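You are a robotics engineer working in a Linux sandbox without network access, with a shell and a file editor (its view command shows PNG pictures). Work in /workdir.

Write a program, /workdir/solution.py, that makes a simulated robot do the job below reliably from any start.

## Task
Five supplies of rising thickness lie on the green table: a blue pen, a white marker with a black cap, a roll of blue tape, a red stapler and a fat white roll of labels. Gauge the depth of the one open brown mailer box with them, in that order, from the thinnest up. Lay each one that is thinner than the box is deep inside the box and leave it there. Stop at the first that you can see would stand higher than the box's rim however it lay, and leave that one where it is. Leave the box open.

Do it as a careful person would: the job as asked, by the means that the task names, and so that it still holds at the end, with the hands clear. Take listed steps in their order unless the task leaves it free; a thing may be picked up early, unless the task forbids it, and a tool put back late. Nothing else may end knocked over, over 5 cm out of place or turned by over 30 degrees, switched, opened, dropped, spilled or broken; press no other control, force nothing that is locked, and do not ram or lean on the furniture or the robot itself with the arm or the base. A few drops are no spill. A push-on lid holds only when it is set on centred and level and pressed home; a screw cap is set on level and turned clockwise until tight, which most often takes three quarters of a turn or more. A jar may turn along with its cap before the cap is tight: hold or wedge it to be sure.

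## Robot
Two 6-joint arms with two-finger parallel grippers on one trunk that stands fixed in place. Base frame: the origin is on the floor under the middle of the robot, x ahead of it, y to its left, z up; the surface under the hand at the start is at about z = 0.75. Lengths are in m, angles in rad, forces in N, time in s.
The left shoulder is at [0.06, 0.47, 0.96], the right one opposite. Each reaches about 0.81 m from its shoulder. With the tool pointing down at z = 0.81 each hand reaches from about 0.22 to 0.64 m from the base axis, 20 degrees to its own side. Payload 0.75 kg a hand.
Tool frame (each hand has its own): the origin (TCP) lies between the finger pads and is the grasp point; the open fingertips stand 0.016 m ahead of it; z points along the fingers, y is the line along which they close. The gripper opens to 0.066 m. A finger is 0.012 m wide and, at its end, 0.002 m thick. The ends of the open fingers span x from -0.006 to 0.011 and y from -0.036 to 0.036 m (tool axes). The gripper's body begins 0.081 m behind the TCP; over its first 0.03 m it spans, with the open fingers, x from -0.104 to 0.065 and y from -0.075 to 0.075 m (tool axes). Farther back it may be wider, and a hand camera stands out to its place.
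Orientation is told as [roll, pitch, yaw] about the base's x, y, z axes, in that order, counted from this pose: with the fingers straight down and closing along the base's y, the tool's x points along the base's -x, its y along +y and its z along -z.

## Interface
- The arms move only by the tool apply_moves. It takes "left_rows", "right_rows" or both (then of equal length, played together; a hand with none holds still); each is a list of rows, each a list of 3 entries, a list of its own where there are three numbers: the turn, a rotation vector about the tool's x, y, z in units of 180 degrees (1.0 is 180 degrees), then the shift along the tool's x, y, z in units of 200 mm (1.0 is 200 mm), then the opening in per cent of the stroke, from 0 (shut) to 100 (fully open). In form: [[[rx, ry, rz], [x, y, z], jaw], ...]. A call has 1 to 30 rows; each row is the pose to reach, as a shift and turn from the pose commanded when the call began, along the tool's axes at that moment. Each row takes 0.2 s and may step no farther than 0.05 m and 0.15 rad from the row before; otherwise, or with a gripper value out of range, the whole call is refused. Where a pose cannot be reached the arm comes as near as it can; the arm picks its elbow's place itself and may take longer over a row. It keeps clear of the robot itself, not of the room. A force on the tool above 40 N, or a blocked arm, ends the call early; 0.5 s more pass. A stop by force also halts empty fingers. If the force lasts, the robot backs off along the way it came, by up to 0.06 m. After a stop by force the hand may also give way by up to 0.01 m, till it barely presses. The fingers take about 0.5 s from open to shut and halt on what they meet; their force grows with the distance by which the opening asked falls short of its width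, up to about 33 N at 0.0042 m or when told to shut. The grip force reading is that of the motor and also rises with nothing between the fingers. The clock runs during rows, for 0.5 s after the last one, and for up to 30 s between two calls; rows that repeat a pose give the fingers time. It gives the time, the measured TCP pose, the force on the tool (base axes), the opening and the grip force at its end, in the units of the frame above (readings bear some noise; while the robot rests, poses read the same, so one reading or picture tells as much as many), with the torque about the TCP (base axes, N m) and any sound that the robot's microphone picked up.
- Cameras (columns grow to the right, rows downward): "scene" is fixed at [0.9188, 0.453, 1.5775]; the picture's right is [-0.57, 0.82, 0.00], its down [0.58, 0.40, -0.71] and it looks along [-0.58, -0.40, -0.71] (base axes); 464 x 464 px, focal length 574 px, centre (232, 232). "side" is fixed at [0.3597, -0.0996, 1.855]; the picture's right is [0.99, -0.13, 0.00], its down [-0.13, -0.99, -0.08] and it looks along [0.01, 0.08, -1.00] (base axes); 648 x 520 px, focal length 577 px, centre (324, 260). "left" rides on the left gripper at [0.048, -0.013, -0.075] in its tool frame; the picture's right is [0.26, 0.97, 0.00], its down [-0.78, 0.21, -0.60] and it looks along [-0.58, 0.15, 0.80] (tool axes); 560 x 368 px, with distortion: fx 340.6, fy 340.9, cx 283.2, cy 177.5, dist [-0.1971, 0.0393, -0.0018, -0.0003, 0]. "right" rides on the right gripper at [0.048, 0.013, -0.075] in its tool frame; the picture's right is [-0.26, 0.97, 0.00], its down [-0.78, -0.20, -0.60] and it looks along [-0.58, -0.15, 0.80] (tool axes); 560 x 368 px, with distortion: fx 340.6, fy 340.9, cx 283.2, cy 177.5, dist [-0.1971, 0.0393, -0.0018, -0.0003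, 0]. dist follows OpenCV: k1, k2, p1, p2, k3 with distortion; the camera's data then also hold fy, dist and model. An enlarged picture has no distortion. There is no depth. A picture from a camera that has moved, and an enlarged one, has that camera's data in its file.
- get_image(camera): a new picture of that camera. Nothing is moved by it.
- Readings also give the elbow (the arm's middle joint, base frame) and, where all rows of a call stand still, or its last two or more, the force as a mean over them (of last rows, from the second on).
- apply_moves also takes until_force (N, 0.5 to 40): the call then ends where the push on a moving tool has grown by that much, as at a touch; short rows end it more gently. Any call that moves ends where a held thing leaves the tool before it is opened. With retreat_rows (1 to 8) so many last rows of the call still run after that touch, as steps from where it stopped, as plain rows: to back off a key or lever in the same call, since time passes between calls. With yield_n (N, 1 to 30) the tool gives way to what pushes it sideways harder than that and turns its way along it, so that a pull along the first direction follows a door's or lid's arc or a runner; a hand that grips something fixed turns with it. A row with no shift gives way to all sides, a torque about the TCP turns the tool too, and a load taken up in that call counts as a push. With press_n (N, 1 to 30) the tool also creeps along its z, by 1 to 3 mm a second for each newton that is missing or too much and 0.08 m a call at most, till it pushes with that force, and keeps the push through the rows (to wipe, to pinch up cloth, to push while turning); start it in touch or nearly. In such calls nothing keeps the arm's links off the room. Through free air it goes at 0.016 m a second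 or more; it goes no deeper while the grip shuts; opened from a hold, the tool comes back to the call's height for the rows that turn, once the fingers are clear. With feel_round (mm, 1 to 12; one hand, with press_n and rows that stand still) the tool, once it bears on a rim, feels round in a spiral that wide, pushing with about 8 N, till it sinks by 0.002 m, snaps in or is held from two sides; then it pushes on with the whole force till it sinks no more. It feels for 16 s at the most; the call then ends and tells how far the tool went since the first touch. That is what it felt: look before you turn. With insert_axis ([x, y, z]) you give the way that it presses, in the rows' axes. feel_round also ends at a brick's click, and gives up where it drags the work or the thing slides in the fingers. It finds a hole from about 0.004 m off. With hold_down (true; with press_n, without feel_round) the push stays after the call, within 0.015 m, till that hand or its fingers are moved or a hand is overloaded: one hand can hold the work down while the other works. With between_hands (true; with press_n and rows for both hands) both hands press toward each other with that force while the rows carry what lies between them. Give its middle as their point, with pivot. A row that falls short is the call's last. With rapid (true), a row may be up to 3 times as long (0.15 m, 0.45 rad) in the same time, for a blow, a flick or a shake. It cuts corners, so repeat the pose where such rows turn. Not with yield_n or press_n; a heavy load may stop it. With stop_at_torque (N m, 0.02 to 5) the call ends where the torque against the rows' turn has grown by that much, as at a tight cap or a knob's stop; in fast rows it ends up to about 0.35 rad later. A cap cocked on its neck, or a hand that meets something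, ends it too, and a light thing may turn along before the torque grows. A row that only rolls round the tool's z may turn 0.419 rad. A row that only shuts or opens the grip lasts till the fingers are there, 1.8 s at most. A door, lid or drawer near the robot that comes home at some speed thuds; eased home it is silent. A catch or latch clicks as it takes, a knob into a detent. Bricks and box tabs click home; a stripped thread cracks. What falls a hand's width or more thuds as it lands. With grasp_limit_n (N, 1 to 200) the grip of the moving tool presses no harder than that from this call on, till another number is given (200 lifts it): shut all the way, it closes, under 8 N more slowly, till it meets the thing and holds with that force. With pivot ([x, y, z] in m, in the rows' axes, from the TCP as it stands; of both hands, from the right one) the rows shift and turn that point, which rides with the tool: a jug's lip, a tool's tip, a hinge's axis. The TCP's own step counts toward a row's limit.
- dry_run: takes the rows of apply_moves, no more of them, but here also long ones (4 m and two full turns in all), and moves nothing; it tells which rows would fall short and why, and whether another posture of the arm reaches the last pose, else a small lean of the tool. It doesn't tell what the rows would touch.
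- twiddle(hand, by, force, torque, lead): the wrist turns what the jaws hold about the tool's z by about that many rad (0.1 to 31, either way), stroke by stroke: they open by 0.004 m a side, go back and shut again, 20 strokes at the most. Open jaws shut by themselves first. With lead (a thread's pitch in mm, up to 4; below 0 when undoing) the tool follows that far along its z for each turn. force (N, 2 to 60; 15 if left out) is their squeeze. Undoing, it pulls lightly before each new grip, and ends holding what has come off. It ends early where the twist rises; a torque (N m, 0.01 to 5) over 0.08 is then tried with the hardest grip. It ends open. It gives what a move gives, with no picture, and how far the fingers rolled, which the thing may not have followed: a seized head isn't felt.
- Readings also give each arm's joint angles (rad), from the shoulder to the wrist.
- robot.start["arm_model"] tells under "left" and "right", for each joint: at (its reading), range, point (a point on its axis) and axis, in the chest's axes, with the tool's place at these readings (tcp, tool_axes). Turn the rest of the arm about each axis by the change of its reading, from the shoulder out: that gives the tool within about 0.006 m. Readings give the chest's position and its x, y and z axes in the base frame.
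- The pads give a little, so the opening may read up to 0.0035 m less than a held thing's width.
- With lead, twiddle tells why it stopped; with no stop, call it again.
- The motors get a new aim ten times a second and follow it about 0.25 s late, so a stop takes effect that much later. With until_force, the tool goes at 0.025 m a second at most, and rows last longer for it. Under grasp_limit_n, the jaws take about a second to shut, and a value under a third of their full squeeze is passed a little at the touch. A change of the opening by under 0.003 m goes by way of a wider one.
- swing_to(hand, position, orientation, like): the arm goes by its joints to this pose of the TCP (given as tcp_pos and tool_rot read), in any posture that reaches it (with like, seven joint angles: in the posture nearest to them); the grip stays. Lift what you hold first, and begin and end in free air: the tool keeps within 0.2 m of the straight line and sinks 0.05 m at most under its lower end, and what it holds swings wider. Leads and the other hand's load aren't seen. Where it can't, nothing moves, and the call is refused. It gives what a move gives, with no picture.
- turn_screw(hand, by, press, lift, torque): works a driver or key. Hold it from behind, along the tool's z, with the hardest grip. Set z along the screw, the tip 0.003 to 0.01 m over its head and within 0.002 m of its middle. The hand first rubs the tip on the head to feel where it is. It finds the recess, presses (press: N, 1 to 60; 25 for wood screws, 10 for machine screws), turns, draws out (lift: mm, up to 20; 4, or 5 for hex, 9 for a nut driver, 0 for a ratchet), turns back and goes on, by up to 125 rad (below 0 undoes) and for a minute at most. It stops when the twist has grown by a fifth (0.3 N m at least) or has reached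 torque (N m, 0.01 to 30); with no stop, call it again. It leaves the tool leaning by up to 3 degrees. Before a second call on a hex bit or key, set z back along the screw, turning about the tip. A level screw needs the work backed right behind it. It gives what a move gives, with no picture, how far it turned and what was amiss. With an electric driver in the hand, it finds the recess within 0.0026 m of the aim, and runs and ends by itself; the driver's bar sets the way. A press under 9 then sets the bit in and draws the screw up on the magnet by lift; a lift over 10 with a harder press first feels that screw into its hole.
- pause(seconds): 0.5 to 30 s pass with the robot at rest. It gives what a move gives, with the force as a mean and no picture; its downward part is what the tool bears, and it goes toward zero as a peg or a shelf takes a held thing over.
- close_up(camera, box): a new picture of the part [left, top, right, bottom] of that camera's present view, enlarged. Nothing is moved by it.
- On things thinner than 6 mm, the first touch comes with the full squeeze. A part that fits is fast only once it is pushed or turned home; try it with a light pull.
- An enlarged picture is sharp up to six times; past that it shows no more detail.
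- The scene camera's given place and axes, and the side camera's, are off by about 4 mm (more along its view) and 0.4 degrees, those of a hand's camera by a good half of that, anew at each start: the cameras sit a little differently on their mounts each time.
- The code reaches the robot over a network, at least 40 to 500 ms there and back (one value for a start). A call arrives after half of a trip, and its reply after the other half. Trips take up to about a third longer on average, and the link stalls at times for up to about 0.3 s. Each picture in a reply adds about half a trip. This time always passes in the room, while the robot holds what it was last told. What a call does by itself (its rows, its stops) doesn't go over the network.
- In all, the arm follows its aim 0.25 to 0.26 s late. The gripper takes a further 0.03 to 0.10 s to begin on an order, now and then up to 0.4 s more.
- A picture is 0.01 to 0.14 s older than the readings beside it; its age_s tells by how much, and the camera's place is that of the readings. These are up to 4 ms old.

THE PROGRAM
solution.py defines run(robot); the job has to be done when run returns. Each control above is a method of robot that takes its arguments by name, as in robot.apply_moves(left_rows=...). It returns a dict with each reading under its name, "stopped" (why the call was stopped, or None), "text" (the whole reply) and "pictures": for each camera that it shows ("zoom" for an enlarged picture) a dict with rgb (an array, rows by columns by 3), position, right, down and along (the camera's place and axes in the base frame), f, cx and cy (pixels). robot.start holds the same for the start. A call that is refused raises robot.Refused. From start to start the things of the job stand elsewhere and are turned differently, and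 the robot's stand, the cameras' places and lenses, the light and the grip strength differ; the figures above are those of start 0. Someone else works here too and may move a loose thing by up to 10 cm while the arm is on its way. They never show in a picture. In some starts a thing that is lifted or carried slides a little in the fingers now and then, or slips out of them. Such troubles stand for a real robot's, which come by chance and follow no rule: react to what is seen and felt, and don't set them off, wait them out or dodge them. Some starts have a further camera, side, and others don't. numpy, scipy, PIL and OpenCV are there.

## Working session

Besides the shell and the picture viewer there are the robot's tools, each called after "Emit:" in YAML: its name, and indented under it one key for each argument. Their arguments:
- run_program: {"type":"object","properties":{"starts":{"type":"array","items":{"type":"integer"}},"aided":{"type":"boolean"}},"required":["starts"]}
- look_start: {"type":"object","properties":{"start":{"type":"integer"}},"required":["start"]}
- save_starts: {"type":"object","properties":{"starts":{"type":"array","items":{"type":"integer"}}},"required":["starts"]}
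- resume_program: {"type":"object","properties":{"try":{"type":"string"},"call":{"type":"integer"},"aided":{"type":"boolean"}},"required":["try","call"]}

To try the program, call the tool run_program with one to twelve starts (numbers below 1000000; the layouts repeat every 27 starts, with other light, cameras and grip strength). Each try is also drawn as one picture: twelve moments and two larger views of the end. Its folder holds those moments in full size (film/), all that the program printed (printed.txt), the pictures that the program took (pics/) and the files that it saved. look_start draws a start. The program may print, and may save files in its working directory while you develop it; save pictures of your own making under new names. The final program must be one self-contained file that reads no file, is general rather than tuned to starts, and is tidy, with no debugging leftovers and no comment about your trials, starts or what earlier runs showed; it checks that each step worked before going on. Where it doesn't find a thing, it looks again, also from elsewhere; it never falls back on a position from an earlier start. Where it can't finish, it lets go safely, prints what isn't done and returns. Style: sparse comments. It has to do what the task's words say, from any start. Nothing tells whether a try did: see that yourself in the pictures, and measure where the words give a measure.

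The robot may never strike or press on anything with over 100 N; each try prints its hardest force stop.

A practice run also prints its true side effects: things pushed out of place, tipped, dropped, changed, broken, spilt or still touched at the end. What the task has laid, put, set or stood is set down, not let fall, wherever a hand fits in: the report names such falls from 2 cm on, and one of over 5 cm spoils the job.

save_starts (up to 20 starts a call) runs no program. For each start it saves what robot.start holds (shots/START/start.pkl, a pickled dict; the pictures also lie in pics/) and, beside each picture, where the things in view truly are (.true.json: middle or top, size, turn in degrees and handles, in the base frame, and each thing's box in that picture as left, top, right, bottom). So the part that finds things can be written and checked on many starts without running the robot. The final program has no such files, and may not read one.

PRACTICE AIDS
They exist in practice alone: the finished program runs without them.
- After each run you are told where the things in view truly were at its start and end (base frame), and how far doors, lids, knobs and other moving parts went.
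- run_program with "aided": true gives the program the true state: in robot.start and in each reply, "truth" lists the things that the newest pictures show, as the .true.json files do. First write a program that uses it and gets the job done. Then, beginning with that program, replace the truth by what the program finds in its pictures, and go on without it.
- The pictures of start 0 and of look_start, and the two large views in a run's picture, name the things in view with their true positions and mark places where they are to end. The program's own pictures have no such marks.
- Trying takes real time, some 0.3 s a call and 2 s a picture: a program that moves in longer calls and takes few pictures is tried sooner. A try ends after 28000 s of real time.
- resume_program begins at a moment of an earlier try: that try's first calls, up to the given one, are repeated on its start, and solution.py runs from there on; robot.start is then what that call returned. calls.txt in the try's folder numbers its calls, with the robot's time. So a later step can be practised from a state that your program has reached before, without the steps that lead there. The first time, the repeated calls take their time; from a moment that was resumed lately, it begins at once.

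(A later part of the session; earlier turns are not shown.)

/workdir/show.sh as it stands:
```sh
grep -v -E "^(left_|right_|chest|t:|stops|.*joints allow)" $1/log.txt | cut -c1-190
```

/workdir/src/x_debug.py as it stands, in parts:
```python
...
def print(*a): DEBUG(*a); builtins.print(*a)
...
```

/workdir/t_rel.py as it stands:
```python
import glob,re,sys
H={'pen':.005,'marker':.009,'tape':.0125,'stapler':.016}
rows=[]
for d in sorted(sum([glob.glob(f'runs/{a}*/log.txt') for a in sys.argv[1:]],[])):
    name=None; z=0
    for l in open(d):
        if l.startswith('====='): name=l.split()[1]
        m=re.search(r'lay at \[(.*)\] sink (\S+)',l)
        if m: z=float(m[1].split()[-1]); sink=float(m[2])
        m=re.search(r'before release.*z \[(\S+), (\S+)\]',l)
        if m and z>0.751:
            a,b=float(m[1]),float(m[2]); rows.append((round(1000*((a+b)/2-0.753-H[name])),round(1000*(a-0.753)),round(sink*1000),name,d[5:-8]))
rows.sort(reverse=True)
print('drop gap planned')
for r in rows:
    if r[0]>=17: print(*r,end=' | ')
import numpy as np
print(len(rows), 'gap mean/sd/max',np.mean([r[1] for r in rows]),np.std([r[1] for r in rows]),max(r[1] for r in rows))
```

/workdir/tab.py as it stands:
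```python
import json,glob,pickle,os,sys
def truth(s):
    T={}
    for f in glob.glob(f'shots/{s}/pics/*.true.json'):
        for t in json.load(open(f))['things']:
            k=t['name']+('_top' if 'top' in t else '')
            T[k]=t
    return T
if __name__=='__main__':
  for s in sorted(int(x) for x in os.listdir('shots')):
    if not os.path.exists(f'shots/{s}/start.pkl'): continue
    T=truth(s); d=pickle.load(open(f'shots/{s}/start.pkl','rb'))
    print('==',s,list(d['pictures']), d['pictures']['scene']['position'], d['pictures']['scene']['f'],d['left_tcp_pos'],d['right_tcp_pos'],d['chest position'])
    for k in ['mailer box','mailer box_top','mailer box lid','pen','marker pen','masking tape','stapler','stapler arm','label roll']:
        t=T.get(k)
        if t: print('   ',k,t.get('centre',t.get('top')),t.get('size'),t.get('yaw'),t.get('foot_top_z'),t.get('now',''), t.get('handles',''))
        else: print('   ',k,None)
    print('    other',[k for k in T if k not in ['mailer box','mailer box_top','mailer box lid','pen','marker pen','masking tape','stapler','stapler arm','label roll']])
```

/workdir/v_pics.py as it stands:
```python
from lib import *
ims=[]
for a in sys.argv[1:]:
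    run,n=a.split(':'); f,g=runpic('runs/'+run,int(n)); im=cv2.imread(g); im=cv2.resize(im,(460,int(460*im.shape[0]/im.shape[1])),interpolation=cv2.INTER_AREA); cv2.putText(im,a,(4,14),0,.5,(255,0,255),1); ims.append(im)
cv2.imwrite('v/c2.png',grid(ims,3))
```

View /workdir/runs/023_start36/film.png

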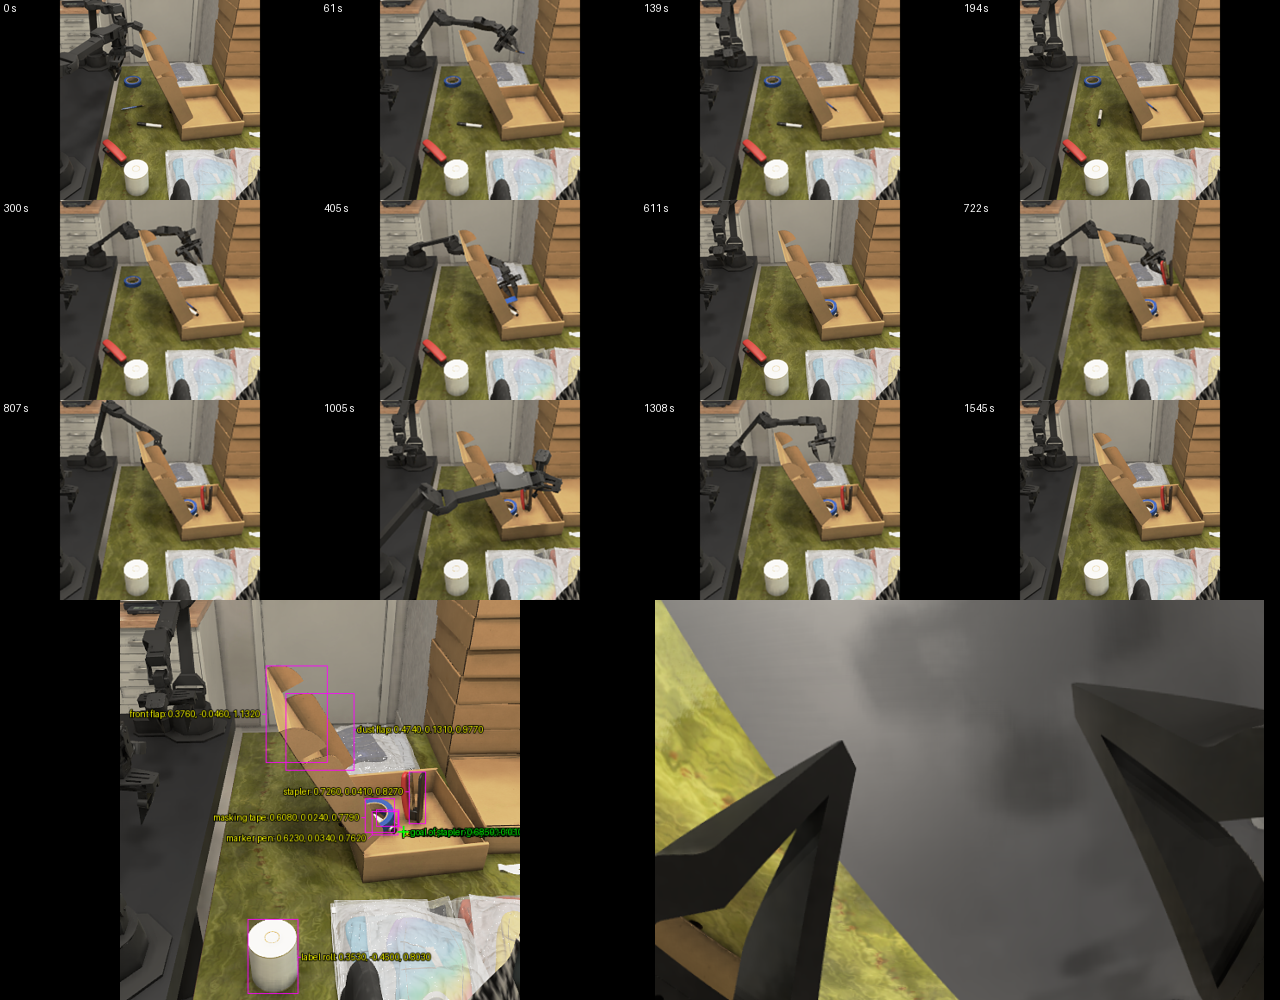

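```bash
cd /workdir && sh show.sh runs/023_start36 | sed -n '/\[292 side/,/\[329 side/p' | cut -c1-200; python v_pics.py 023_start36:295 023_start36:306 023_start36:314 023_start36:322 023_start36:325 023_start36:329; cat lib.py | head -80
```

```text
      [292 side t=682 cpu=116]
      [293 scene t=682 cpu=116]
box [ 0.687 -0.009] [ 96.6 113.1] 0.0793 0.61 False | err [ 3. -0.] -0.4 lid 114.9
  spot tape [0.613 0.028 0.    0.75 ] 1.28 | err [5. 2.] 0 tilt 15 z [0.749, 0.81]
  spot stapler [0.293 0.29  5.671 0.75 ] 1.23 | err [3. 1.] -1 tilt 0 z [0.75, 0.782]
  spot labels [ 0.354 -0.45   0.     0.75 ] 1.29 | err [1. 0.] 0 tilt 0 z [0.75, 0.856]
  spot marker None 0 
  spot pen [0.645 0.071 5.225 0.75 ] 0.45 | err [7. 0.] -1 tilt 18 z [0.752, 0.765]
   plan stapler [ 0.193 -0.307 -0.504  0.081 -0.01   0.428  0.     0.002  0.119  0.012  0.529  0.6   -0.083] 9.48
go left room [  53.   39.  110. 1012.] ends [120.  61.] len 561 s e [0.31 1.98]
      [295 left t=688 cpu=120]
  follow stapler [ -5.5 -10.1   2.8   2. ] 0.5 0.67 | err [-3. -9.] 2 tilt 0 z [0.75, 0.782]
   lower 14 pos [ 0.5 -2.5 15.3] [2.4, -0.5, 6.1]
   lower 11 pos [-0.3 -2.4 12.6] [0.8, -1.4, 5.4]
   lower 8 pos [-0.1 -2.5  9.3] [1.7, -1.3, 5.3]
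   lower 5 pos [ 0.  -2.3  5.8] [0.9, -1.1, 5.9]
   lower 2 pos [ 0.  -2.5  2.4] [2.1, -0.8, 6.0]
   lower -1 pos [ 0.  -2.2 -0.2] [1.7, -1.9, 5.3]
   lower -4 pos [ 0.  -2.5 -3.8] [1.8, -1.6, 5.1]
   relaxed [-0.1 -2.5 -3.7] [-1.8, 1.7, -1.8]
  width 0.0323 short -3.8
      [306 left t=697 cpu=120]
   in hand [19.83 -0.55 -1.45 -0.01 -0.01] [0.08 0.08 0.13 0.18 0.22 0.18 0.25 0.23 0.23 0.31 0.31 0.31 0.31 0.12 0.12]
  lay at [0.706 0.053 2.159 0.753] sink 0.037
go left room [20. 45. 68. 35.] ends [42. 20.] len 747 s e [1.  0.7]
      [312 side t=727 cpu=123]
      [313 scene t=727 cpu=123]
box [ 0.687 -0.009] [ 96.7 113.1] 0.0794 0.53 False | err [3. 0.] -0.3 lid 114.9
      [314 left t=727 cpu=124]
   in hand [-1.18 -0.53  0.35  0.66 -0.01] [-0.09 -0.1  -0.01 -0.01 -0.01 -0.03 -0.02 -0.02 -0.03  0.01  0.   -0.03 -0.06 -0.14 -0.14]
  swing 0.66 0.01 planned slope 0.6 | err [-12.   6.] 158 tilt 101 z [0.847, 1.001]
go left room [12. 51. 54. 34.] ends [20. 12.] len 213 s e [1.09 0.75]
   lower 14 pos [-0.3 -2.1 11.2] [2.6, -1.6, 2.9]
   lower 11 pos [-0.4 -1.9  8.5] [-4.9, 2.6, 4.0]
   lower 8 pos [-0.5 -2.   7.1] [-3.8, 2.7, 4.2]
   lower 5 pos [-0.2 -2.1  6.7] [-7.5, 4.7, 7.2]
   lower 2 pos [ 0.6 -2.1  6.5] [5.6, -1.0, 5.4]
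   relaxed [ 1.  -2.7 11.6] [-0.6, 1.0, -10.8]
      [322 left t=739 cpu=125]
  before release 0.0345 | err [-12.   9.] 160 tilt 101 z [0.756, 0.91]
      [325 left t=742 cpu=125]
  follow stapler [ 27.4  12.2 163.2  -1.8] -0.03 0.64 | err [ 7. 24.] -13 tilt 95 z [0.75, 0.904]
go left room [  11.   74.   70. 1012.] ends [ 11. 120.] len 1173 s e [-0.24  2.14]
      [329 side t=765 cpu=128]
from dev import *
import time
exec(''.join(open(f'/workdir/src/{n}.py').read() for n in ('a_kin','b_world','c_plan','d_see','e_arm','f_job')))
VERBOSE=[True]
def DEBUG(*a):
    if VERBOSE[0]: print(*a,flush=True)
def CHECK(*a): return ''
np.set_printoptions(precision=3,suppress=True,linewidth=200)
NAMES={'pen':'pen','marker':'marker pen','tape':'masking tape','stapler':'stapler','labels':'label roll'}
def views(s):
    d=start(s); return {c:View(c,p,d,white_balance(p['rgb'])) for c,p in d['pictures'].items()}
def truebox(s):
    T=truth(s);t=T['mailer box_top']; return Box(*t['top'][:2],math.radians(t['yaw']),math.radians(T.get('mailer box lid',{'now':112.2})['now']))
def drawfit(name,v,x,size=330,label='',cls=True):
    P,out=contour(name,v.eye,poses_of(x[None])); uv=v.project(P[0]); c=(uv.min(0)+uv.max(0))/2; h=max(np.ptp(uv,axis=0).max()*.7,25); k=size/2/h
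    M=np.array([[k,0,size/2-k*c[0]],[0,k,size/2-k*c[1]]]); w=lambda im:cv2.warpAffine(im,M,(size,size),flags=cv2.INTER_LINEAR)
    pal=np.array([(255,60,0),(0,0,255),(255,255,255),(200,0,200),(0,110,0),(0,90,130)],float)
    a=w((v.rgb[:,:,::-1]*(.6+.4*v.clear[...,None])).astype(np.uint8)); b=w(np.einsum('khw,kc->hwc',v.colour[:6],pal).clip(0,255).astype(np.uint8))
    for im in(a,b):
        for p in uv: cv2.circle(im,tuple(((p-c)*k+size/2).round().astype(int).tolist()),2,(0,255,255),-1)
    cv2.putText(a,label,(4,14),0,.5,(255,255,0),1)
    return [a,b] if cls else [a]
_truth=truth; _pool={}
def truth(s):
    if not _pool:
        for k in starts(): _pool.setdefault(k%27,{}).update(_truth(k))
    return {**_pool[s%27],**_truth(s)}
def drawbox(v,x,k=2,c=(255,0,0),im=None):
    if im is None: im=cv2.resize(v.rgb[:,:,::-1],None,fx=k,fy=k,interpolation=cv2.INTER_CUBIC)
    x=np.r_[x,0][:5]; P=box_points(x[None],BODY_EDGES[:,0],LID_EDGES[:,0])[0]; P=P[~Box(*x[:4]).hides(P,v.eye)]
    for p in v.project(P): cv2.circle(im,tuple(((p+.5)*k).round().astype(int).tolist()),2,c,-1)
    return im
def runpic(run,n):
    F=sorted(glob.glob(f'{run}/r*.pkl'))[1:]; P=[f for f in sorted(glob.glob(f'{run}/pics/*.png')) if '/000_' not in f]
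    k=[int(os.path.basename(f)[1:4]) for f in F].index(n); assert F[k].split('_')[-1][:-4]==P[k].split('_')[-1][:-4]
    return F[k],P[k]
def runview(run,n):
    f,g=runpic(run,n); d=pickle.load(open(f,'rb')); c=f.split('_')[-1][:-4]
    p=dict(d['pictures'][c]); p['rgb']=cv2.imread(g)[:,:,::-1].copy()
    return View(c,p,d,white_balance(cv2.imread(f'{run}/pics/000_{c}.png')[:,:,::-1])),d
```

View /workdir/v/c2.png

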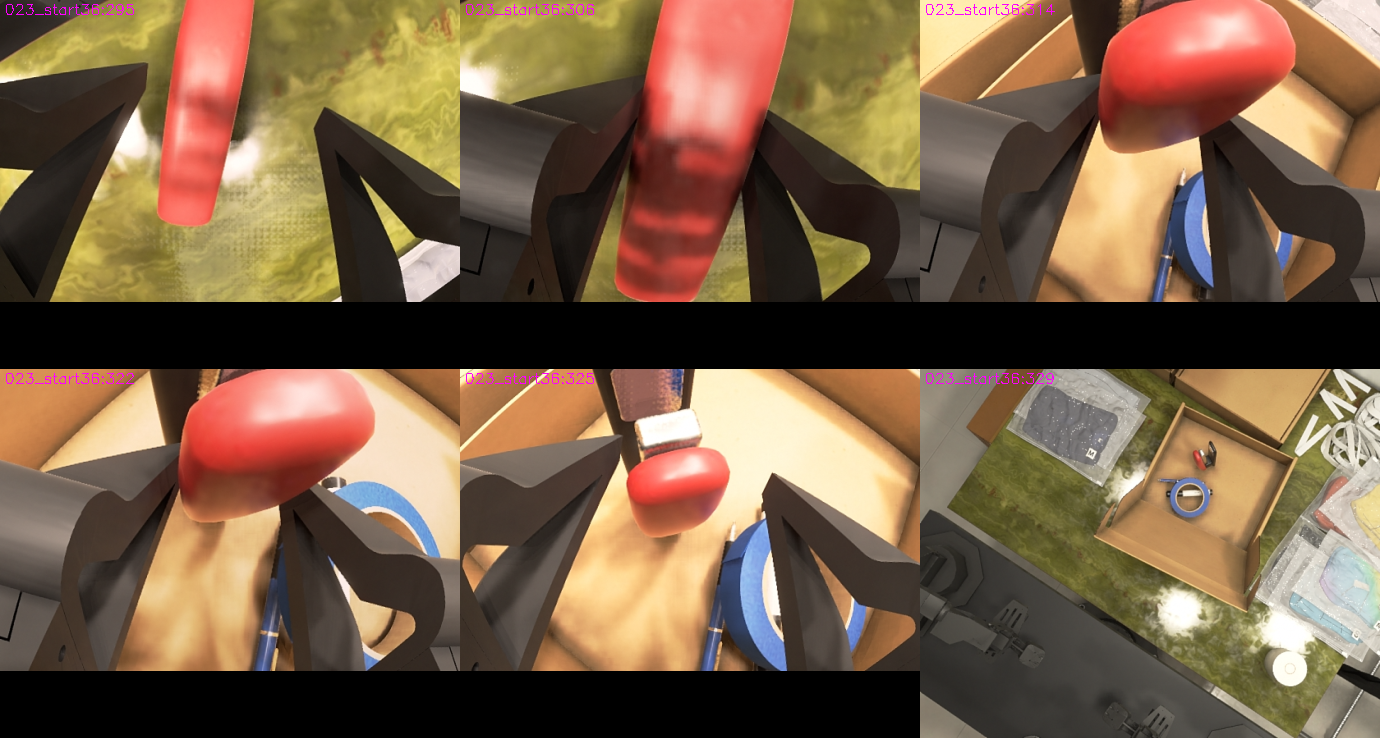

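```bash
cd /workdir && python t_rel.py 02; for s in 44 52; do echo == $s; sh show.sh runs/023_start$s | grep -E "=====|lay at|before release|Trying|swing|width|follow|plan " | awk '/plan /{l=$0;next} {if(l!=""){print l; l=""}; print}' | cut -c1-160; done
```

```text
drop gap planned
64 3 37 stapler 023_start36 | 52 7 45 pen 023_start44 | 52 6 44 marker 023_start52 | 50 12 34 tape 022_start3 | 50 6 44 pen 022_start25 | 47 3 44 pen 023_start47 | 46 12 30 tape 023_start30 | 46 0 44 marker 023_start30 | 46 0 44 marker 022_start25 | 45 14 33 tape 023_start9 | 45 4 36 stapler 022_start25 | 44 18 36 stapler 023_start30 | 44 10 36 tape 023_start36 | 44 4 45 marker 023_start9 | 44 3 44 marker 023_start3 | 44 -1 44 pen 022_start9 | 43 -4 32 tape 022_start1 | 42 -2 43 marker 023_start47 | 41 3 44 pen 022_start3 | 41 -3 44 marker 023_start36 | 41 -3 41 marker 022_start3 | 41 -4 43 pen 023_start3 | 41 -9 36 tape 022_start25 | 40 9 35 stapler 023_start3 | 40 8 37 stapler 023_start44 | 40 0 44 pen 023_start9 | 39 -2 37 tape 023_start52 | 39 -4 34 tape 023_start3 | 38 -3 44 pen 023_start36 | 37 -4 44 pen 023_start30 | 36 -1 37 stapler 023_start9 | 36 -1 34 tape 023_start44 | 36 -2 39 pen 023_start52 | 36 -3 44 marker 022_start9 | 36 -3 39 marker 023_start44 | 28 -4 20 marker 023_start53 | 25 9 12 pen 023_start53 | 23 -4 23 tape 023_start47 | 21 16 7 stapler 023_start53 | 17 -3 14 marker 022_start1 | 45 gap mean/sd/max 2.1333333333333333 6.068497892120147 18
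== 44
===== pen
   plan pen [ 0.514  1.    -0.025  0.    -0.05  -0.717  0.     0.107  0.145  0.027 -1.147  0.751 -0.38 ] 11.96
  follow pen [ -6.1  13.8   3.5 -11.8] 0.9 1.0 | err [-4. 21.] 4 tilt 0 z [0.75, 0.76]
  width 0.0084 short -1.2
  lay at [ 0.299  0.113 -1.551  0.75 ] sink 0.001
  swing 0.04 0.38 planned slope 0.0 | err [-4. 23.] 2 tilt 14 z [0.845, 0.863]
  before release 0.0084 | err [-4. 21.] 3 tilt 14 z [0.751, 0.764]
  follow pen [ -1.8 -13.7   0.8  -1.7] 0.75 0.82 | err [-6.  8.] 4 tilt 18 z [0.749, 0.762]
   plan pen [ 0.514 -1.    -0.025  0.    -0.05  -0.715  0.     0.036  0.145  0.026 -1.049  0.781 -0.4  ] 9.17
  follow pen [ 14.7 -20.    4.8   5.3] 0.84 1.0 | err [ 17. -11.] 5 tilt 18 z [0.749, 0.762]
  follow pen [-3.  -0.2 -0.3  4.9] 0.85 0.93 | err [ 14. -12.] 4 tilt 18 z [0.749, 0.762]
  width 0.0088 short 6.5
  lay at [0.653 0.169 0.164 0.753] sink 0.045
  swing -0.04 0.22 planned slope 0.78 | err [ 23. -32.] -1 tilt 67 z [0.858, 0.957]
  before release 0.0088 | err [2. 7.] 1 tilt 69 z [0.76, 0.861]
  follow pen [-6.3 -7.2  2.5  0.2] 0.7 0.89 | err [3. 2.] 4 tilt 54 z [0.751, 0.767]
===== marker
   plan marker [-0.177 -0.121  0.078  0.    -0.045 -0.3    0.    -0.136 -0.12   0.027  1.695  0.8   -0.583] 10.14
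  follow marker [  9.8 -12.   10.8  -1.3] 0.31 0.41 | err [12. -3.] 10 tilt 0 z [0.75, 0.768]
  width 0.0155 short -2.3
  lay at [ 0.628 -0.035  2.76   0.753] sink 0.039
  swing -0.39 0.2 planned slope 0.8 | err [ 4. 57.] 2 tilt 37 z [0.844, 0.938]
  before release 0.0156 | err [12. -8.] 4 tilt 38 z [0.75, 0.847]
  follow marker [ 9.1 -3.8 -2.9 -5.6] 0.38 0.47 | err [ 6. -4.] 1 tilt 18 z [0.751, 0.774]
===== tape
   plan tape [ 0.668 -1.    -0.51  -0.036  0.    -0.403 -1.541 -0.029  0.078  0.036 -3.329 -0.533  0.515] 7.12
  follow tape [  4.  -15.2   0.    8.3] 0.46 0.47 | err [ 6. -7.] 0 tilt 0 z [0.75, 0.775]
  width 0.0156 short 2.7
  lay at [ 0.591  0.068 -2.03   0.753] sink 0.034
  swing 0.24 0.1 planned slope -0.53 | err [ 8. -7.] 0 tilt 45 z [0.823, 0.926]
  before release 0.0154 | err [ 5. -6.] 0 tilt 42 z [0.752, 0.851]
  follow tape [ 0.1 -0.   0.  -3. ] 0.0 0.0 | err [-1.  6.] 0 tilt 0 z [0.753, 0.778]
===== stapler
   plan stapler [ 0.625  0.13  -0.832  0.336  0.007 -0.506  0.     0.097  0.092 -0.011 -2.638 -0.6    0.1  ] 7.83
  follow stapler [-1.3 -5.9  2.9  4.3] 0.54 0.6 | err [-2.  4.] 4 tilt 0 z [0.75, 0.782]
  width 0.0376 short -0.8
  lay at [ 0.294  0.05  -1.962  0.75 ] sink 0.0
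  swing 0.01 0.32 planned slope 0.0 | err [-0.  3.] 3 tilt 2 z [0.846, 0.879]
Trying again: the stapler met something before it was down.
   plan stapler [-0.653  0.     0.064 -0.66   0.    -0.     0.    -0.    -0.13   0.073  1.534  0.433 -0.094] 37.18
  lay at [ 0.32  -0.024 -0.351  0.75 ] sink 0.0
  swing -0.59 0.08 planned slope 0.0 | err [-4.  0.] 4 tilt 9 z [0.809, 0.864]
Trying again: the right arm halted (stopped in row 1 (right hand): the held thing left the tool; the commanded pose is now the measured one).
   plan stapler [ 0.529 -0.086 -0.093  0.107  0.005 -0.486  0.     0.001  0.093 -0.011 -2.624 -0.598  0.081] 6.66
  follow stapler [-10.    2.1   3.8   5.5] 0.38 0.5 | err [-7. 10.] 3 tilt 0 z [0.75, 0.782]
  width 0.0319 short -3.2
  lay at [ 0.7    0.073 -1.097  0.753] sink 0.037
  swing 0.12 0.11 planned slope -0.6 | err [12. -2.] 4 tilt 25 z [0.855, 0.95]
  before release 0.0317 | err [15. -1.] 5 tilt 25 z [0.761, 0.857]
  follow stapler [ 10.  -29.2  -4.9   7. ] 0.37 0.46 | err [ 21. -24.] 0 tilt 0 z [0.753, 0.785]
== 52
===== pen
   plan pen [ 0.744  1.    -0.04   0.     0.044 -0.335  0.     0.036  0.068  0.045 -2.959 -0.628 -0.128] 7.09
  follow pen [  3.2 -11.    1.2  -2.8] 0.61 0.61 | err [ 4. -4.] 1 tilt 0 z [0.75, 0.76]
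  width 0.0086 short -3.5
  lay at [ 0.31  -0.04  -1.315  0.75 ] sink 0.0
  swing 0.02 0.54 planned slope 0.0 | err [  7. -23.] 2 tilt 10 z [0.853, 0.867]
  before release 0.0085 | err [ 3. -7.] 3 tilt 10 z [0.75, 0.763]
  follow pen [ 0.2  5.  -0.8 -3. ] 0.86 0.86 | err [ 4. -2.] 2 tilt 0 z [0.75, 0.76]
   plan pen [ 0.67  -0.101 -0.465  0.     0.046 -0.353  0.    -0.006  0.068  0.046 -2.959 -0.605 -0.145] 5.92
  follow pen [ 2.1 -4.2  3.4 -0.8] 0.3 0.36 | err [5. 1.] 4 tilt 0 z [0.75, 0.76]
  width 0.0082 short 0.0
  lay at [ 0.578 -0.002 -1.097  0.753] sink 0.039
  swing 0.19 0.35 planned slope -0.61 | err [ -4. -18.] 1 tilt 35 z [0.841, 0.928]
  before release 0.0081 | err [ 10. -15.] 2 tilt 35 z [0.751, 0.838]
  follow pen [ 0.   0.1  6.3 -3. ] 0.0 0.0 | err [ 7. -7.] 8 tilt 0 z [0.753, 0.763]
===== marker
   plan marker [ 0.481  1.    -0.966  0.    -0.019  0.055  0.     0.043  0.113 -0.026  0.449  0.776 -0.186] 9.33
  follow marker [  1.1 -12.9   1.2   0.2] 0.35 0.62 | err [ 3. -7.] 0 tilt 0 z [0.75, 0.768]
  width 0.0 short -0.7
Trying again: the fingers did not get the marker.
   plan marker [ 0.481  1.    -0.966  0.    -0.019  0.055  0.     0.043  0.113 -0.026  0.449  0.776 -0.186] 8.3
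  follow marker [ -2.4 -11.1   2.2  -2.7] 0.5 0.7 | err [-1. -5.] 1 tilt 18 z [0.748, 0.771]
  width 0.0167 short -2.5
  lay at [ 0.298  0.031 -1.485  0.75 ] sink 0.0
  swing 0.01 0.31 planned slope 0.0 | err [-6. 56.] -0 tilt 4 z [0.847, 0.866]
  before release 0.0167 | err [-3. -7.] 1 tilt 3 z [0.749, 0.769]
  follow marker [ 0.4 12.1  1.1 -2. ] 0.57 0.91 | err [-2.  5.] 2 tilt 0 z [0.75, 0.768]
   plan marker [ 0.481 -1.    -0.966  0.    -0.018  0.045  0.     0.001  0.113 -0.025  0.457  0.777 -0.2  ] 5.32
  follow marker [ 3.8 -7.9  1.2 -0. ] 0.55 0.76 | err [ 6. -2.] 1 tilt 0 z [0.75, 0.768]
  width 0.0157 short -0.2
  lay at [0.671 0.05  2.027 0.753] sink 0.044
  swing -0.03 0.2 planned slope 0.78 | err [  6. -16.] 2 tilt 47 z [0.845, 0.955]
  before release 0.0157 | err [  7. -16.] 2 tilt 47 z [0.759, 0.869]
  follow marker [-1.5 -2.8 -1.7 -1.9] 0.39 1.0 | err [-2. -3.] 0 tilt 18 z [0.751, 0.774]
===== tape
   plan tape [-0.638  1.     0.576  0.209  0.     0.066 -5.505 -0.17  -0.14  -0.018  2.725  0.684  0.53 ] 9.39
  follow tape [-0.5 -5.7  0.  -5.3] 0.73 0.76 | err [ 1. -2.] 0 tilt 0 z [0.75, 0.775]
  width 0.0174 short 0.5
  lay at [0.341 0.047 1.92  0.75 ] sink 0.0
  swing 0.02 0.35 planned slope 0.0 | err [-0.  1.] 0 tilt 1 z [0.848, 0.874]
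  before release 0.0174 | err [-1.  2.] 0 tilt 1 z [0.75, 0.776]
  follow tape [ 4.8 -1.6  0.  -5.2] 0.53 0.53 | err [4. 1.] 0 tilt 0 z [0.75, 0.775]
   plan tape [-0.638 -1.     0.576  0.209  0.     0.093 -4.158 -0.109 -0.139 -0.018  2.744  0.646  0.527] 8.84
  follow tape [  6.4 -11.4   0.   -2.6] 0.53 0.54 | err [ 7. -5.] 0 tilt 0 z [0.75, 0.775]
  width 0.0159 short -1.4
  lay at [ 0.684 -0.107 -1.415  0.753] sink 0.037
  swing 0.04 0.2 planned slope 0.65 | err [13. 11.] 0 tilt 49 z [0.835, 0.941]
  before release 0.0154 | err [11. 10.] 0 tilt 49 z [0.751, 0.857]
  follow tape [ 9.4  6.6  0.  -4.3] 0.43 0.43 | err [ 2. -1.] 0 tilt 0 z [0.753, 0.778]
===== stapler
   plan stapler [ 0.231  0.271 -0.318  0.125  0.002  0.793  0.     0.098  0.106  0.017  0.314 -0.139 -0.035] 4.93
  follow stapler [-1.5 -7.4  1.5  3.6] 0.4 0.48 | err [ 2. -1.] 3 tilt 0 z [0.75, 0.782]
  width 0.0315 short -2.5
  lay at [ 0.288 -0.114  1.346  0.75 ] sink 0.0
  swing 0.04 0.27 planned slope 0.0 | err [ 6. -4.] 2 tilt 2 z [0.851, 0.887]
  before release 0.0315 | err [ 3. -4.] 3 tilt 2 z [0.75, 0.786]
  follow stapler [-1.3 -1.9 -2.   2.9] 0.39 0.52 | err [ 1. -6.] 1 tilt 0 z [0.75, 0.782]
   plan stapler [ 0.032 -0.449  0.055  0.82   0.008 -0.574  0.     0.007  0.101  0.021  3.399 -0.131  0.062] 3.86
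  follow stapler [ -2.6  -4.5 181.    2.9] 0.57 0.68 | err [-1.  1.] 1 tilt 0 z [0.75, 0.782]
  width 0.0324 short -2.3
  lay at [0.613 0.03  2.011 0.753] sink 0.01
  swing 0.15 0.36 planned slope 0.13 | err [ 0. -5.] 1 tilt 10 z [0.85, 0.906]
  before release 0.0326 | err [ 1. -4.] 1 tilt 9 z [0.756, 0.81]
  follow stapler [-3.3  3.  -1.4  2.2] 0.6 0.74 | err [-3.  2.] 1 tilt 0 z [0.753, 0.785]
```

```bash
cd /workdir && sh show.sh runs/023_start44 | sed -n '/===== stapler/,$p' | grep -v spot | sed -n '18,62p' | cut -c1-190; echo; sh show.sh runs/023_start36 | sed -n '/===== tape/,$p' | grep -E "lower|relaxed|Trying" | sed -n '7,24p'
```

```text
      [166 right t=441 cpu=94]
   in hand [10.11 -0.87 -2.83 -0.01 -0.01] [0.02 0.07 0.09 0.08 0.12 0.14 0.15 0.19 0.22 0.18 0.21 0.12 0.13 0.14 0.1 ]
  lay at [ 0.294  0.05  -1.962  0.75 ] sink 0.0
go right room [35. 39. 77. 35.] ends [91. 51.] len 798 s e [0.9  0.78]
      [171 side t=465 cpu=99]
      [172 scene t=465 cpu=99]
box [0.65  0.045] [ 90.5 111.8] 0.0795 0.62 False | err [3. 4.] -0.5 lid 111.4
      [173 right t=465 cpu=99]
   in hand [-2.28  0.45  0.2   0.01  0.  ] [ 0.09  0.1   0.11  0.08  0.12  0.18  0.32  0.29  0.31  0.31 -0.07 -0.09 -0.09 -0.12 -0.17]
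  swing 0.01 0.32 planned slope 0.0 | err [-0.  3.] 3 tilt 2 z [0.846, 0.879]
go right room [ 52.  35.  86. 103.] ends [52. 58.] len 66 s e [0.98 0.87]
   lower 14 pos [ 2.   5.  26.6] [2.0, 3.9, 12.0]
   lower 11 pos [ 1.8  5.4 25. ] [0.1, 1.8, 13.5]
   TEXT 177 heard: thud
   relaxed [ 1.8  5.4 24.9] [3.7, 8.2, -3.0]
Trying again: the stapler met something before it was down.
   plan stapler [-0.653  0.     0.064 -0.66   0.    -0.     0.    -0.    -0.13   0.073  1.534  0.433 -0.094] 37.18
   relay stapler [-0.653  0.     0.064 -0.66   0.    -0.     0.    -0.    -0.04  -0.024 -0.351  0.     0.   ] 0.0
  lay at [ 0.32  -0.024 -0.351  0.75 ] sink 0.0
go right room [29. 85. 86. 85.] ends [55. 29.] len 297 s e [0.66 1.23]
      [181 side t=485 cpu=102]
      [182 scene t=485 cpu=102]
box [0.65  0.045] [ 90.6 111.8] 0.0791 0.62 False | err [3. 4.] -0.4 lid 111.4
      [183 right t=485 cpu=102]
   in hand [-2.88  0.33  1.5  -0.59  0.  ] [ 0.02  0.02  0.08  0.07  0.07  0.05  0.03 -0.01  0.   -0.01  0.01  0.05  0.06 -0.06 -0.05]
  swing -0.59 0.08 planned slope 0.0 | err [-4.  0.] 4 tilt 9 z [0.809, 0.864]
go right room [29. 35. 86. 84.] ends [29. 55.] len 75 s e [0.77 1.29]
   TEXT 184 heard: thud
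   TEXT 185 stopped in row 1 (right hand): the held thing left the tool; the commanded pose is now the measured one
STOP t: 490.5
stopped in row 1 (right hand): the held thing left the tool; the commanded pose is now the measured one
Trying again: the right arm halted (stopped in row 1 (right hand): the held thing left the tool; the commanded pose is now the measured one).
go right room [  42.   81.   86. 1012.] ends [ 42. 111.] len 666 s e [-0.24  2.14]
      [190 side t=498 cpu=103]
      [191 scene t=498 cpu=103]
box [0.65  0.045] [ 90.7 111.8] 0.0792 0.62 False | err [3. 4.] -0.3 lid 111.4
   plan stapler [ 0.529 -0.086 -0.093  0.107  0.005 -0.486  0.     0.001  0.093 -0.011 -2.624 -0.598  0.081] 6.66
go left room [  48.   37.  100. 1012.] ends [97. 48.] len 528 s e [0.55 1.57]
      [193 left t=506 cpu=107]
  follow stapler [-10.    2.1   3.8   5.5] 0.38 0.5 | err [-7. 10.] 3 tilt 0 z [0.75, 0.782]
   lower 14 pos [ 1.8  2.  13.2] [0.9, -4.0, 4.9]
   lower 11 pos [1.7 2.6 8.5] [-0.1, -0.2, 4.6]
   lower 8 pos [1.8 2.5 6.1] [0.0, -2.9, 5.5]
   lower 5 pos [1.6 3.4 2.2] [-0.3, 2.1, 5.1]
   lower 2 pos [ 1.5  2.8 -0.4] [0.2, 1.2, 4.8]

   relaxed [ 3.6 -2.1 -0.1] [-6.2, 1.9, -1.4]
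   lower 14 pos [-1.3 -2.6 18.7] [-21.6, 10.5, 9.4]
   lower 11 pos [-0.8 -3.  18.4] [-20.2, 11.4, 10.7]
   lower 8 pos [-0.1 -3.6 18.1] [-6.3, 3.6, 10.8]
   relaxed [ 0.8 -4.  24.6] [-3.4, 0.7, -8.2]
Trying again: the tape met something before it was down.
   lower 14 pos [-0.1 -5.1 19.4] [15.6, -7.8, 7.6]
   lower 11 pos [-0.5 -4.7 19. ] [-21.0, 11.5, 8.4]
   lower 8 pos [ 0.6 -5.5 18.5] [-0.3, -0.7, 9.3]
   relaxed [ 3.5 -7.3 37.8] [-4.4, 2.2, -3.7]
Trying again: the tape met something before it was down.
   lower 14 pos [ 4.1 -0.9 16.3] [1.7, 0.0, 6.8]
   lower 11 pos [ 4.  -0.5 12.8] [3.0, -2.1, 6.8]
   lower 8 pos [ 4.1 -0.4  9.7] [1.8, -0.8, 5.4]
   lower 5 pos [4.2 0.1 8. ] [1.6, -0.7, 10.1]
   lower 2 pos [ 4.9 -0.4  4.9] [3.3, -1.4, 11.4]
   lower -1 pos [ 5.4 -0.3  3.8] [1.0, -2.3, 21.4]
   relaxed [ 5.9 -1.2  4.3] [-5.1, 0.8, -5.8]
```

```bash
cd /workdir && for d in runs/01[3-9]* runs/02*; do echo -n "$(basename $d): "; grep -o "lid [0-9.]*$" $d/log.txt | awk '{print $2}' | uniq | awk '{a[NR]=$1} END {p=-9; for(i=1;i<=NR;i++) if (a[i]-p>0.5||p-a[i]>0.5) {printf "%s ", a[i]; p=a[i]}; print ""}'; done
```

```text
013_start10: 
013_start12: 
013_start13: 
013_start14: 
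013_start15: 
013_start16: 
013_start20: 
013_start26: 
013_start5: 
013_start6: 
013_start7: 
013_start8: 
014_start17: 112.2 113.4 
014_start18: 112.2 
014_start19: 112.6 
014_start21: 112.2 112.8 
014_start22: 112.2 
014_start23: 112.2 
014_start24: 112.2 
014_start25: 112.2 
014_start3: 112.2 112.8 116.3 
014_start9: 114.4 175.0 
015_start0: 
016_start0: 
017_start0: 112.2 
017_start19: 112.6 
017_start25: 112.2 
017_start3: 112.2 
017_start9: 114.4 115.9 117.1 175.0 
018_start3: 
019_start3: 
020_start3: 
021_start3: 
022_start1: 112.2 
022_start25: 112.2 
022_start3: 112.2 112.8 
022_start9: 114.4 175.0 
023_start3: 112.2 114.5 
023_start30: 112.2 112.8 
023_start36: 114.0 114.9 116.4 118.1 119.1 
023_start44: 111.0 111.6 
023_start47: 112.2 175.0 
023_start52: 112.2 
023_start53: 112.2 
023_start9: 114.4 175.0 grep: runs/013_start10/log.txt: No such file or directory
grep: runs/013_start12/log.txt: No such file or directory
grep: runs/013_start13/log.txt: No such file or directory
grep: runs/013_start14/log.txt: No such file or directory
grep: runs/013_start15/log.txt: No such file or directory
grep: runs/013_start16/log.txt: No such file or directory
grep: runs/013_start20/log.txt: No such file or directory
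grep: runs/013_start26/log.txt: No such file or directory
grep: runs/013_start5/log.txt: No such file or directory
grep: runs/013_start6/log.txt: No such file or directory
grep: runs/013_start7/log.txt: No such file or directory
grep: runs/013_start8/log.txt: No such file or directory
grep: runs/015_start0/log.txt: No such file or directory
grep: runs/016_start0/log.txt: No such file or directory
```

```bash
cd /workdir && cat t_flip.py | head -40; cat dev.py | head -40; python - <<'E'
import pickle
d=pickle.load(open('runs/023_start36/r314_left.pkl','rb'))
print(d.keys()); print(d['all']['stapler']); print([t for t in d['truth'] if 'stap' in t['name']])
E
```

```text
from lib import *
rng=np.random.default_rng(1); X=rng.uniform(-1,1,13)*np.array(SPAN['stapler']); pose=flat_pose(.3,.1,.4); site=flat_pose(.6,0,1,FLOOR)
a=pick_pose('stapler',X,pose); la=laying('stapler',X,site); turn_round(X); b=pick_pose('stapler',X,flat_pose(.3,.1,.4+math.pi)); lb=laying('stapler',X,site)
print(abs(a[0]-b[0]).max(),abs(a[1]-b[1]).max(),abs(la[0][0]-lb[0][0]).max(),abs(la[0][1]-lb[0][1]).max())
VERBOSE[0]=True
s=9; W=World(); W.box=truebox(s); W.box=Box(*W.box.state[:3],math.radians(175)); T=truth(s)
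for n in ORDER:
    if NAMES[n] in T: W.things[n]=flat_pose(*T[NAMES[n]]['centre'][:2],math.radians(T[NAMES[n]]['yaw']))
W.things['pen']=flat_pose(.67,-.11,-.2,FLOOR); W.things['marker']=flat_pose(.615,.046,2.3,FLOOR)
V=views(s); map_table(W,[V['side'],V['scene']]); P=Planner(W,rng)
for names in (['tape','stapler'],['stapler']):
    X,site=P.plan(names); print('->',X,site[0]); W.things[names[0]]=laying(names[0],X,site)[2]
import json,glob,pickle,os,sys,cv2,numpy as np
from tab import truth
def start(s): return pickle.load(open(f'shots/{s}/start.pkl','rb'))
def starts(): return [s for s in sorted(int(x) for x in os.listdir('shots')) if os.path.exists(f'shots/{s}/start.pkl')]
def loadpic(f):
    d=json.load(open(f.replace('.png','.json')))
    d={k:(np.array(v) if isinstance(v,list) else v) for k,v in d.items()}
    d['rgb']=cv2.imread(f)[:,:,::-1].copy(); return d
def proj(p,P):
    P=np.asarray(P,float)-p['position']
    x,y,z=P@p['right'],P@p['down'],P@p['along']
    x=x/z;y=y/z
    if 'dist' in p:
        k1,k2,p1,p2,k3=p['dist']; r=x*x+y*y; g=1+k1*r+k2*r*r+k3*r**3
        x,y=x*g+2*p1*x*y+p2*(r+2*x*x), y*g+p1*(r+2*y*y)+2*p2*x*y
    return np.stack([p['cx']+p['f']*x,p['cy']+p.get('fy',p['f'])*y],-1)
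def canvas(p,k=2): return cv2.resize(p['rgb'][:,:,::-1],None,fx=k,fy=k,interpolation=cv2.INTER_CUBIC)
def poly(im,p,P,k=2,c=(0,0,255),closed=True):
    cv2.polylines(im,[np.round((proj(p,P)*k-0.5)*16).astype(np.int32)],closed,c,1,cv2.LINE_AA,4)
def Rz(a): c,s=np.cos(a),np.sin(a); return np.array([[c,-s,0],[s,c,0],[0,0,1]])
def grid(ims,n):
    h=max(i.shape[0] for i in ims); w=max(i.shape[1] for i in ims)
    M=np.zeros((h*((len(ims)+n-1)//n),w*n,3),np.uint8)
    for i,im in enumerate(ims): M[i//n*h:i//n*h+im.shape[0],i%n*w:i%n*w+im.shape[1]]=im
    return M
def scatter(x,y,c,title,w=520,h=380):
    im=np.full((h,w,3),255,np.uint8); x0,x1,y0,y1=x.min(),x.max()+1e-9,y.min(),y.max()+1e-9
    X=lambda v:int(45+(v-x0)/(x1-x0)*(w-60)); Y=lambda v:int(h-25-(v-y0)/(y1-y0)*(h-50))
    for v in np.linspace(x0,x1,6): cv2.line(im,(X(v),20),(X(v),h-25),(220,)*3); cv2.putText(im,f'{v:.2f}',(X(v)-15,h-8),0,.4,(0,0,0))
    for v in np.linspace(y0,y1,7): cv2.line(im,(45,Y(v)),(w-15,Y(v)),(220,)*3); cv2.putText(im,f'{v:.2f}',(2,Y(v)+4),0,.4,(0,0,0))
    for a,b,k in zip(x,y,c): cv2.circle(im,(X(a),Y(b)),2,(int(127-127*k),int(160*(1-abs(k))),int(127+127*k)),-1)
    cv2.putText(im,title,(60,14),0,.5,(0,0,0)); return im
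def sheet(fs,n=4,w=400):
    ims=[]
    for f in fs:
        im=cv2.imread(f); im=cv2.resize(im,(w,int(w*im.shape[0]/im.shape[1])),interpolation=cv2.INTER_AREA); cv2.putText(im,os.path.basename(f),(5,16),0,.5,(0,0,255),1); ims.append(im)
    return grid(ims,n)
dict_keys(['stopped', 'text', 't', 'left_tcp_pos', 'left_tool_rot', 'left_contact_force', 'left_torque', 'left_gripper_width', 'left_gripper_force', 'left_joint angles', 'left_elbow', 'right_tcp_pos', 'right_tool_rot', 'right_contact_force', 'right_torque', 'right_gripper_width', 'right_gripper_force', 'right_joint angles', 'right_elbow', "left joints allow a turn about the tool's z of", 'chest position', 'chest axes', 'truth', 'taken', 'pictures', 'all', 'things', 'box'])
{'name': 'stapler', 'centre': [0.718, 0.047, 0.924], 'size': [0.15, 0.038, 0.032], 'yaw': -34.0, 'tilt': 101, 'foot_top_z': [0.847, 1.001]}
[{'name': 'stapler', 'centre': [0.718, 0.047, 0.924], 'size': [0.15, 0.038, 0.032], 'yaw': -34.0, 'tilt': 101, 'foot_top_z': [0.847, 1.001]}, {'name': 'stapler arm', 'centre': [0.697, 0.059, 0.918], 'handles': [[0.678, 0.071, 0.956]], 'moves': 'turns', 'axis': [0.51, 0.86, -0.01], 'pivot': [0.72, 0.045, 0.864], 'now': -0.0, 'shut_open': [0.0, 9.0]}]
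```

```bash
cd /workdir && sh show.sh runs/023_start9 | grep -E "=====|lay at|^go|^box|Trying|swing|before rel|lower|TEXT" | awk '/175.0/{n++} n<2' | awk '/lower/{l=l" "$2":"$(NF-3);next} {if(l!="")print "   lower" l; l=""; print}' | cut -c1-150 | tail -42;  sh show.sh runs/023_start36 | grep -E "^box" | cut -c1-100 | tail -4
```

```text
box [ 0.681 -0.016] [ 95.4 113. ] 0.0793 0.53 True | err [ -4. -12.] 0.4 lid 114.4
===== pen
go left room [  -8.  125.   91. 1012.] ends [ -8. 119.] len 426 s e [-0.24  2.14]
go right room [  -0.  127.   79. 1012.] ends [-0. 91.] len 564 s e [-0.24  2.14]
box [ 0.682 -0.017] [ 95.5 113. ] 0.0791 0.56 False | err [ -3. -13.] 0.5 lid 114.4
go left room [  45.   39.   70. 1012.] ends [119.  65.] len 654 s e [0.66 1.51]
   lower 14:13.5] 11:9.6] 8:7.3] 5:4.9] 2:4.8] -1:4.5]
  lay at [0.655 0.046 2.172 0.753] sink 0.044
go left room [22. 34. 29. 20.] ends [67. 22.] len 1182 s e [1.07 0.5 ]
box [ 0.682 -0.012] [ 95. 113.] 0.0794 0.46 False | err [-3. -8.] -0.0 lid 114.4
  swing 0.14 0.13 planned slope 0.69 | err [  9. -16.] 2 tilt 66 z [0.811, 0.925]
go left room [ 5. 40. 30. 42.] ends [22.  5.] len 255 s e [1.12 0.64]
   lower 14:11.2] 11:6.8] 8:5.8] 5:1.5] 2:0.3]
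  before release 0.0088 | err [ 16. -17.] 3 tilt 58 z [0.753, 0.843]
go left room [   5.   94.   50. 1012.] ends [  5. 119.] len 1182 s e [-0.24  2.14]
box [ 0.681 -0.016] [ 95.4 113. ] 0.079 0.54 False | err [ -4. -12.] 0.4 lid 114.6
===== marker
box [ 0.681 -0.016] [ 95.4 113. ] 0.079 0.54 False | err [ -4. -12.] 0.4 lid 114.6
go right room [  45.   44.   90. 1012.] ends [91. 45.] len 600 s e [0.62 1.58]
   lower 14:14.2] 11:] 8:8.9] 5:6.6] 2:6.2] -1:3.3] -4:3.3] -7:3.3]
  lay at [ 0.307  0.    -1.26   0.75 ] sink 0.0
go right room [38. 16. 71. 44.] ends [51. 50.] len 510 s e [0.5  1.58]
box [ 0.682 -0.017] [ 95.5 113.1] 0.0791 0.52 False | err [ -3. -13.] 0.5 lid 114.6
  swing 0.11 0.32 planned slope 0.0 | err [-13.  25.] 6 tilt 14 z [0.847, 0.885]
go right room [ 50.  35.  71. 125.] ends [50. 73.] len 84 s e [0.64 1.6 ]
   lower 14:13.9] 11:] 8:7.7] 5:5.5] 2:2.2] -1:0.1] -4:-1.2] -7:-3.9]
  before release 0.0157 | err [-11.   4.] 7 tilt 15 z [0.747, 0.775]
go right room [  46.   20.   73. 1012.] ends [71. 91.] len 663 s e [-0.24  2.14]
box [ 0.681 -0.017] [ 95.4 113. ] 0.0791 0.54 False | err [ -4. -13.] 0.4 lid 114.6
go left room [  46.   40.   85. 1012.] ends [119.  75.] len 828 s e [1.   0.78]
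   lower 14:7.4] 11:] 8:3.5] 5:3.3]
  lay at [ 0.611  0.03  -0.899  0.753] sink 0.045
go left room [ 4. 44. 23. 20.] ends [76.  4.] len 1356 s e [1.09 0.47]
box [ 0.68  -0.017] [ 95.3 113.1] 0.0797 0.46 False | err [ -5. -13.] 0.3 lid 114.9
  swing -0.09 0.1 planned slope -0.79 | err [ 18. -14.] -5 tilt 53 z [0.791, 0.91]
go left room [ 0. 42. 20. 51.] ends [4. 0.] len 63 s e [1.14 0.51]
   lower 14:15.9] 11:1.9] 8:-1.9]
  before release 0.0189 | err [ 18. -20.] 2 tilt 38 z [0.757, 0.856]
go left room [  -1.   90.   24. 1012.] ends [  1. 119.] len 1398 s e [-0.24  2.14]
box [0.666 0.003] [ 96.  174.3] 0.0811 0.57 True | err [ -5. -12.] -1.0 lid 175.0
===== tape
box [ 0.687 -0.009] [ 96.7 113.1] 0.0794 0.53 False | err [3. 0.] -0.3 lid 114.9
box [ 0.688 -0.011] [ 96.6 116.4] 0.0796 0.58 False | err [ 3. -1.] -0.4 lid 116.4
box [ 0.688 -0.011] [ 96.6 118.1] 0.0793 0.57 False | err [ 3. -1.] -0.4 lid 118.1
box [ 0.688 -0.011] [ 96.6 119.1] 0.0794 0.57 False | err [ 3. -1.] -0.4 lid 119.1
```

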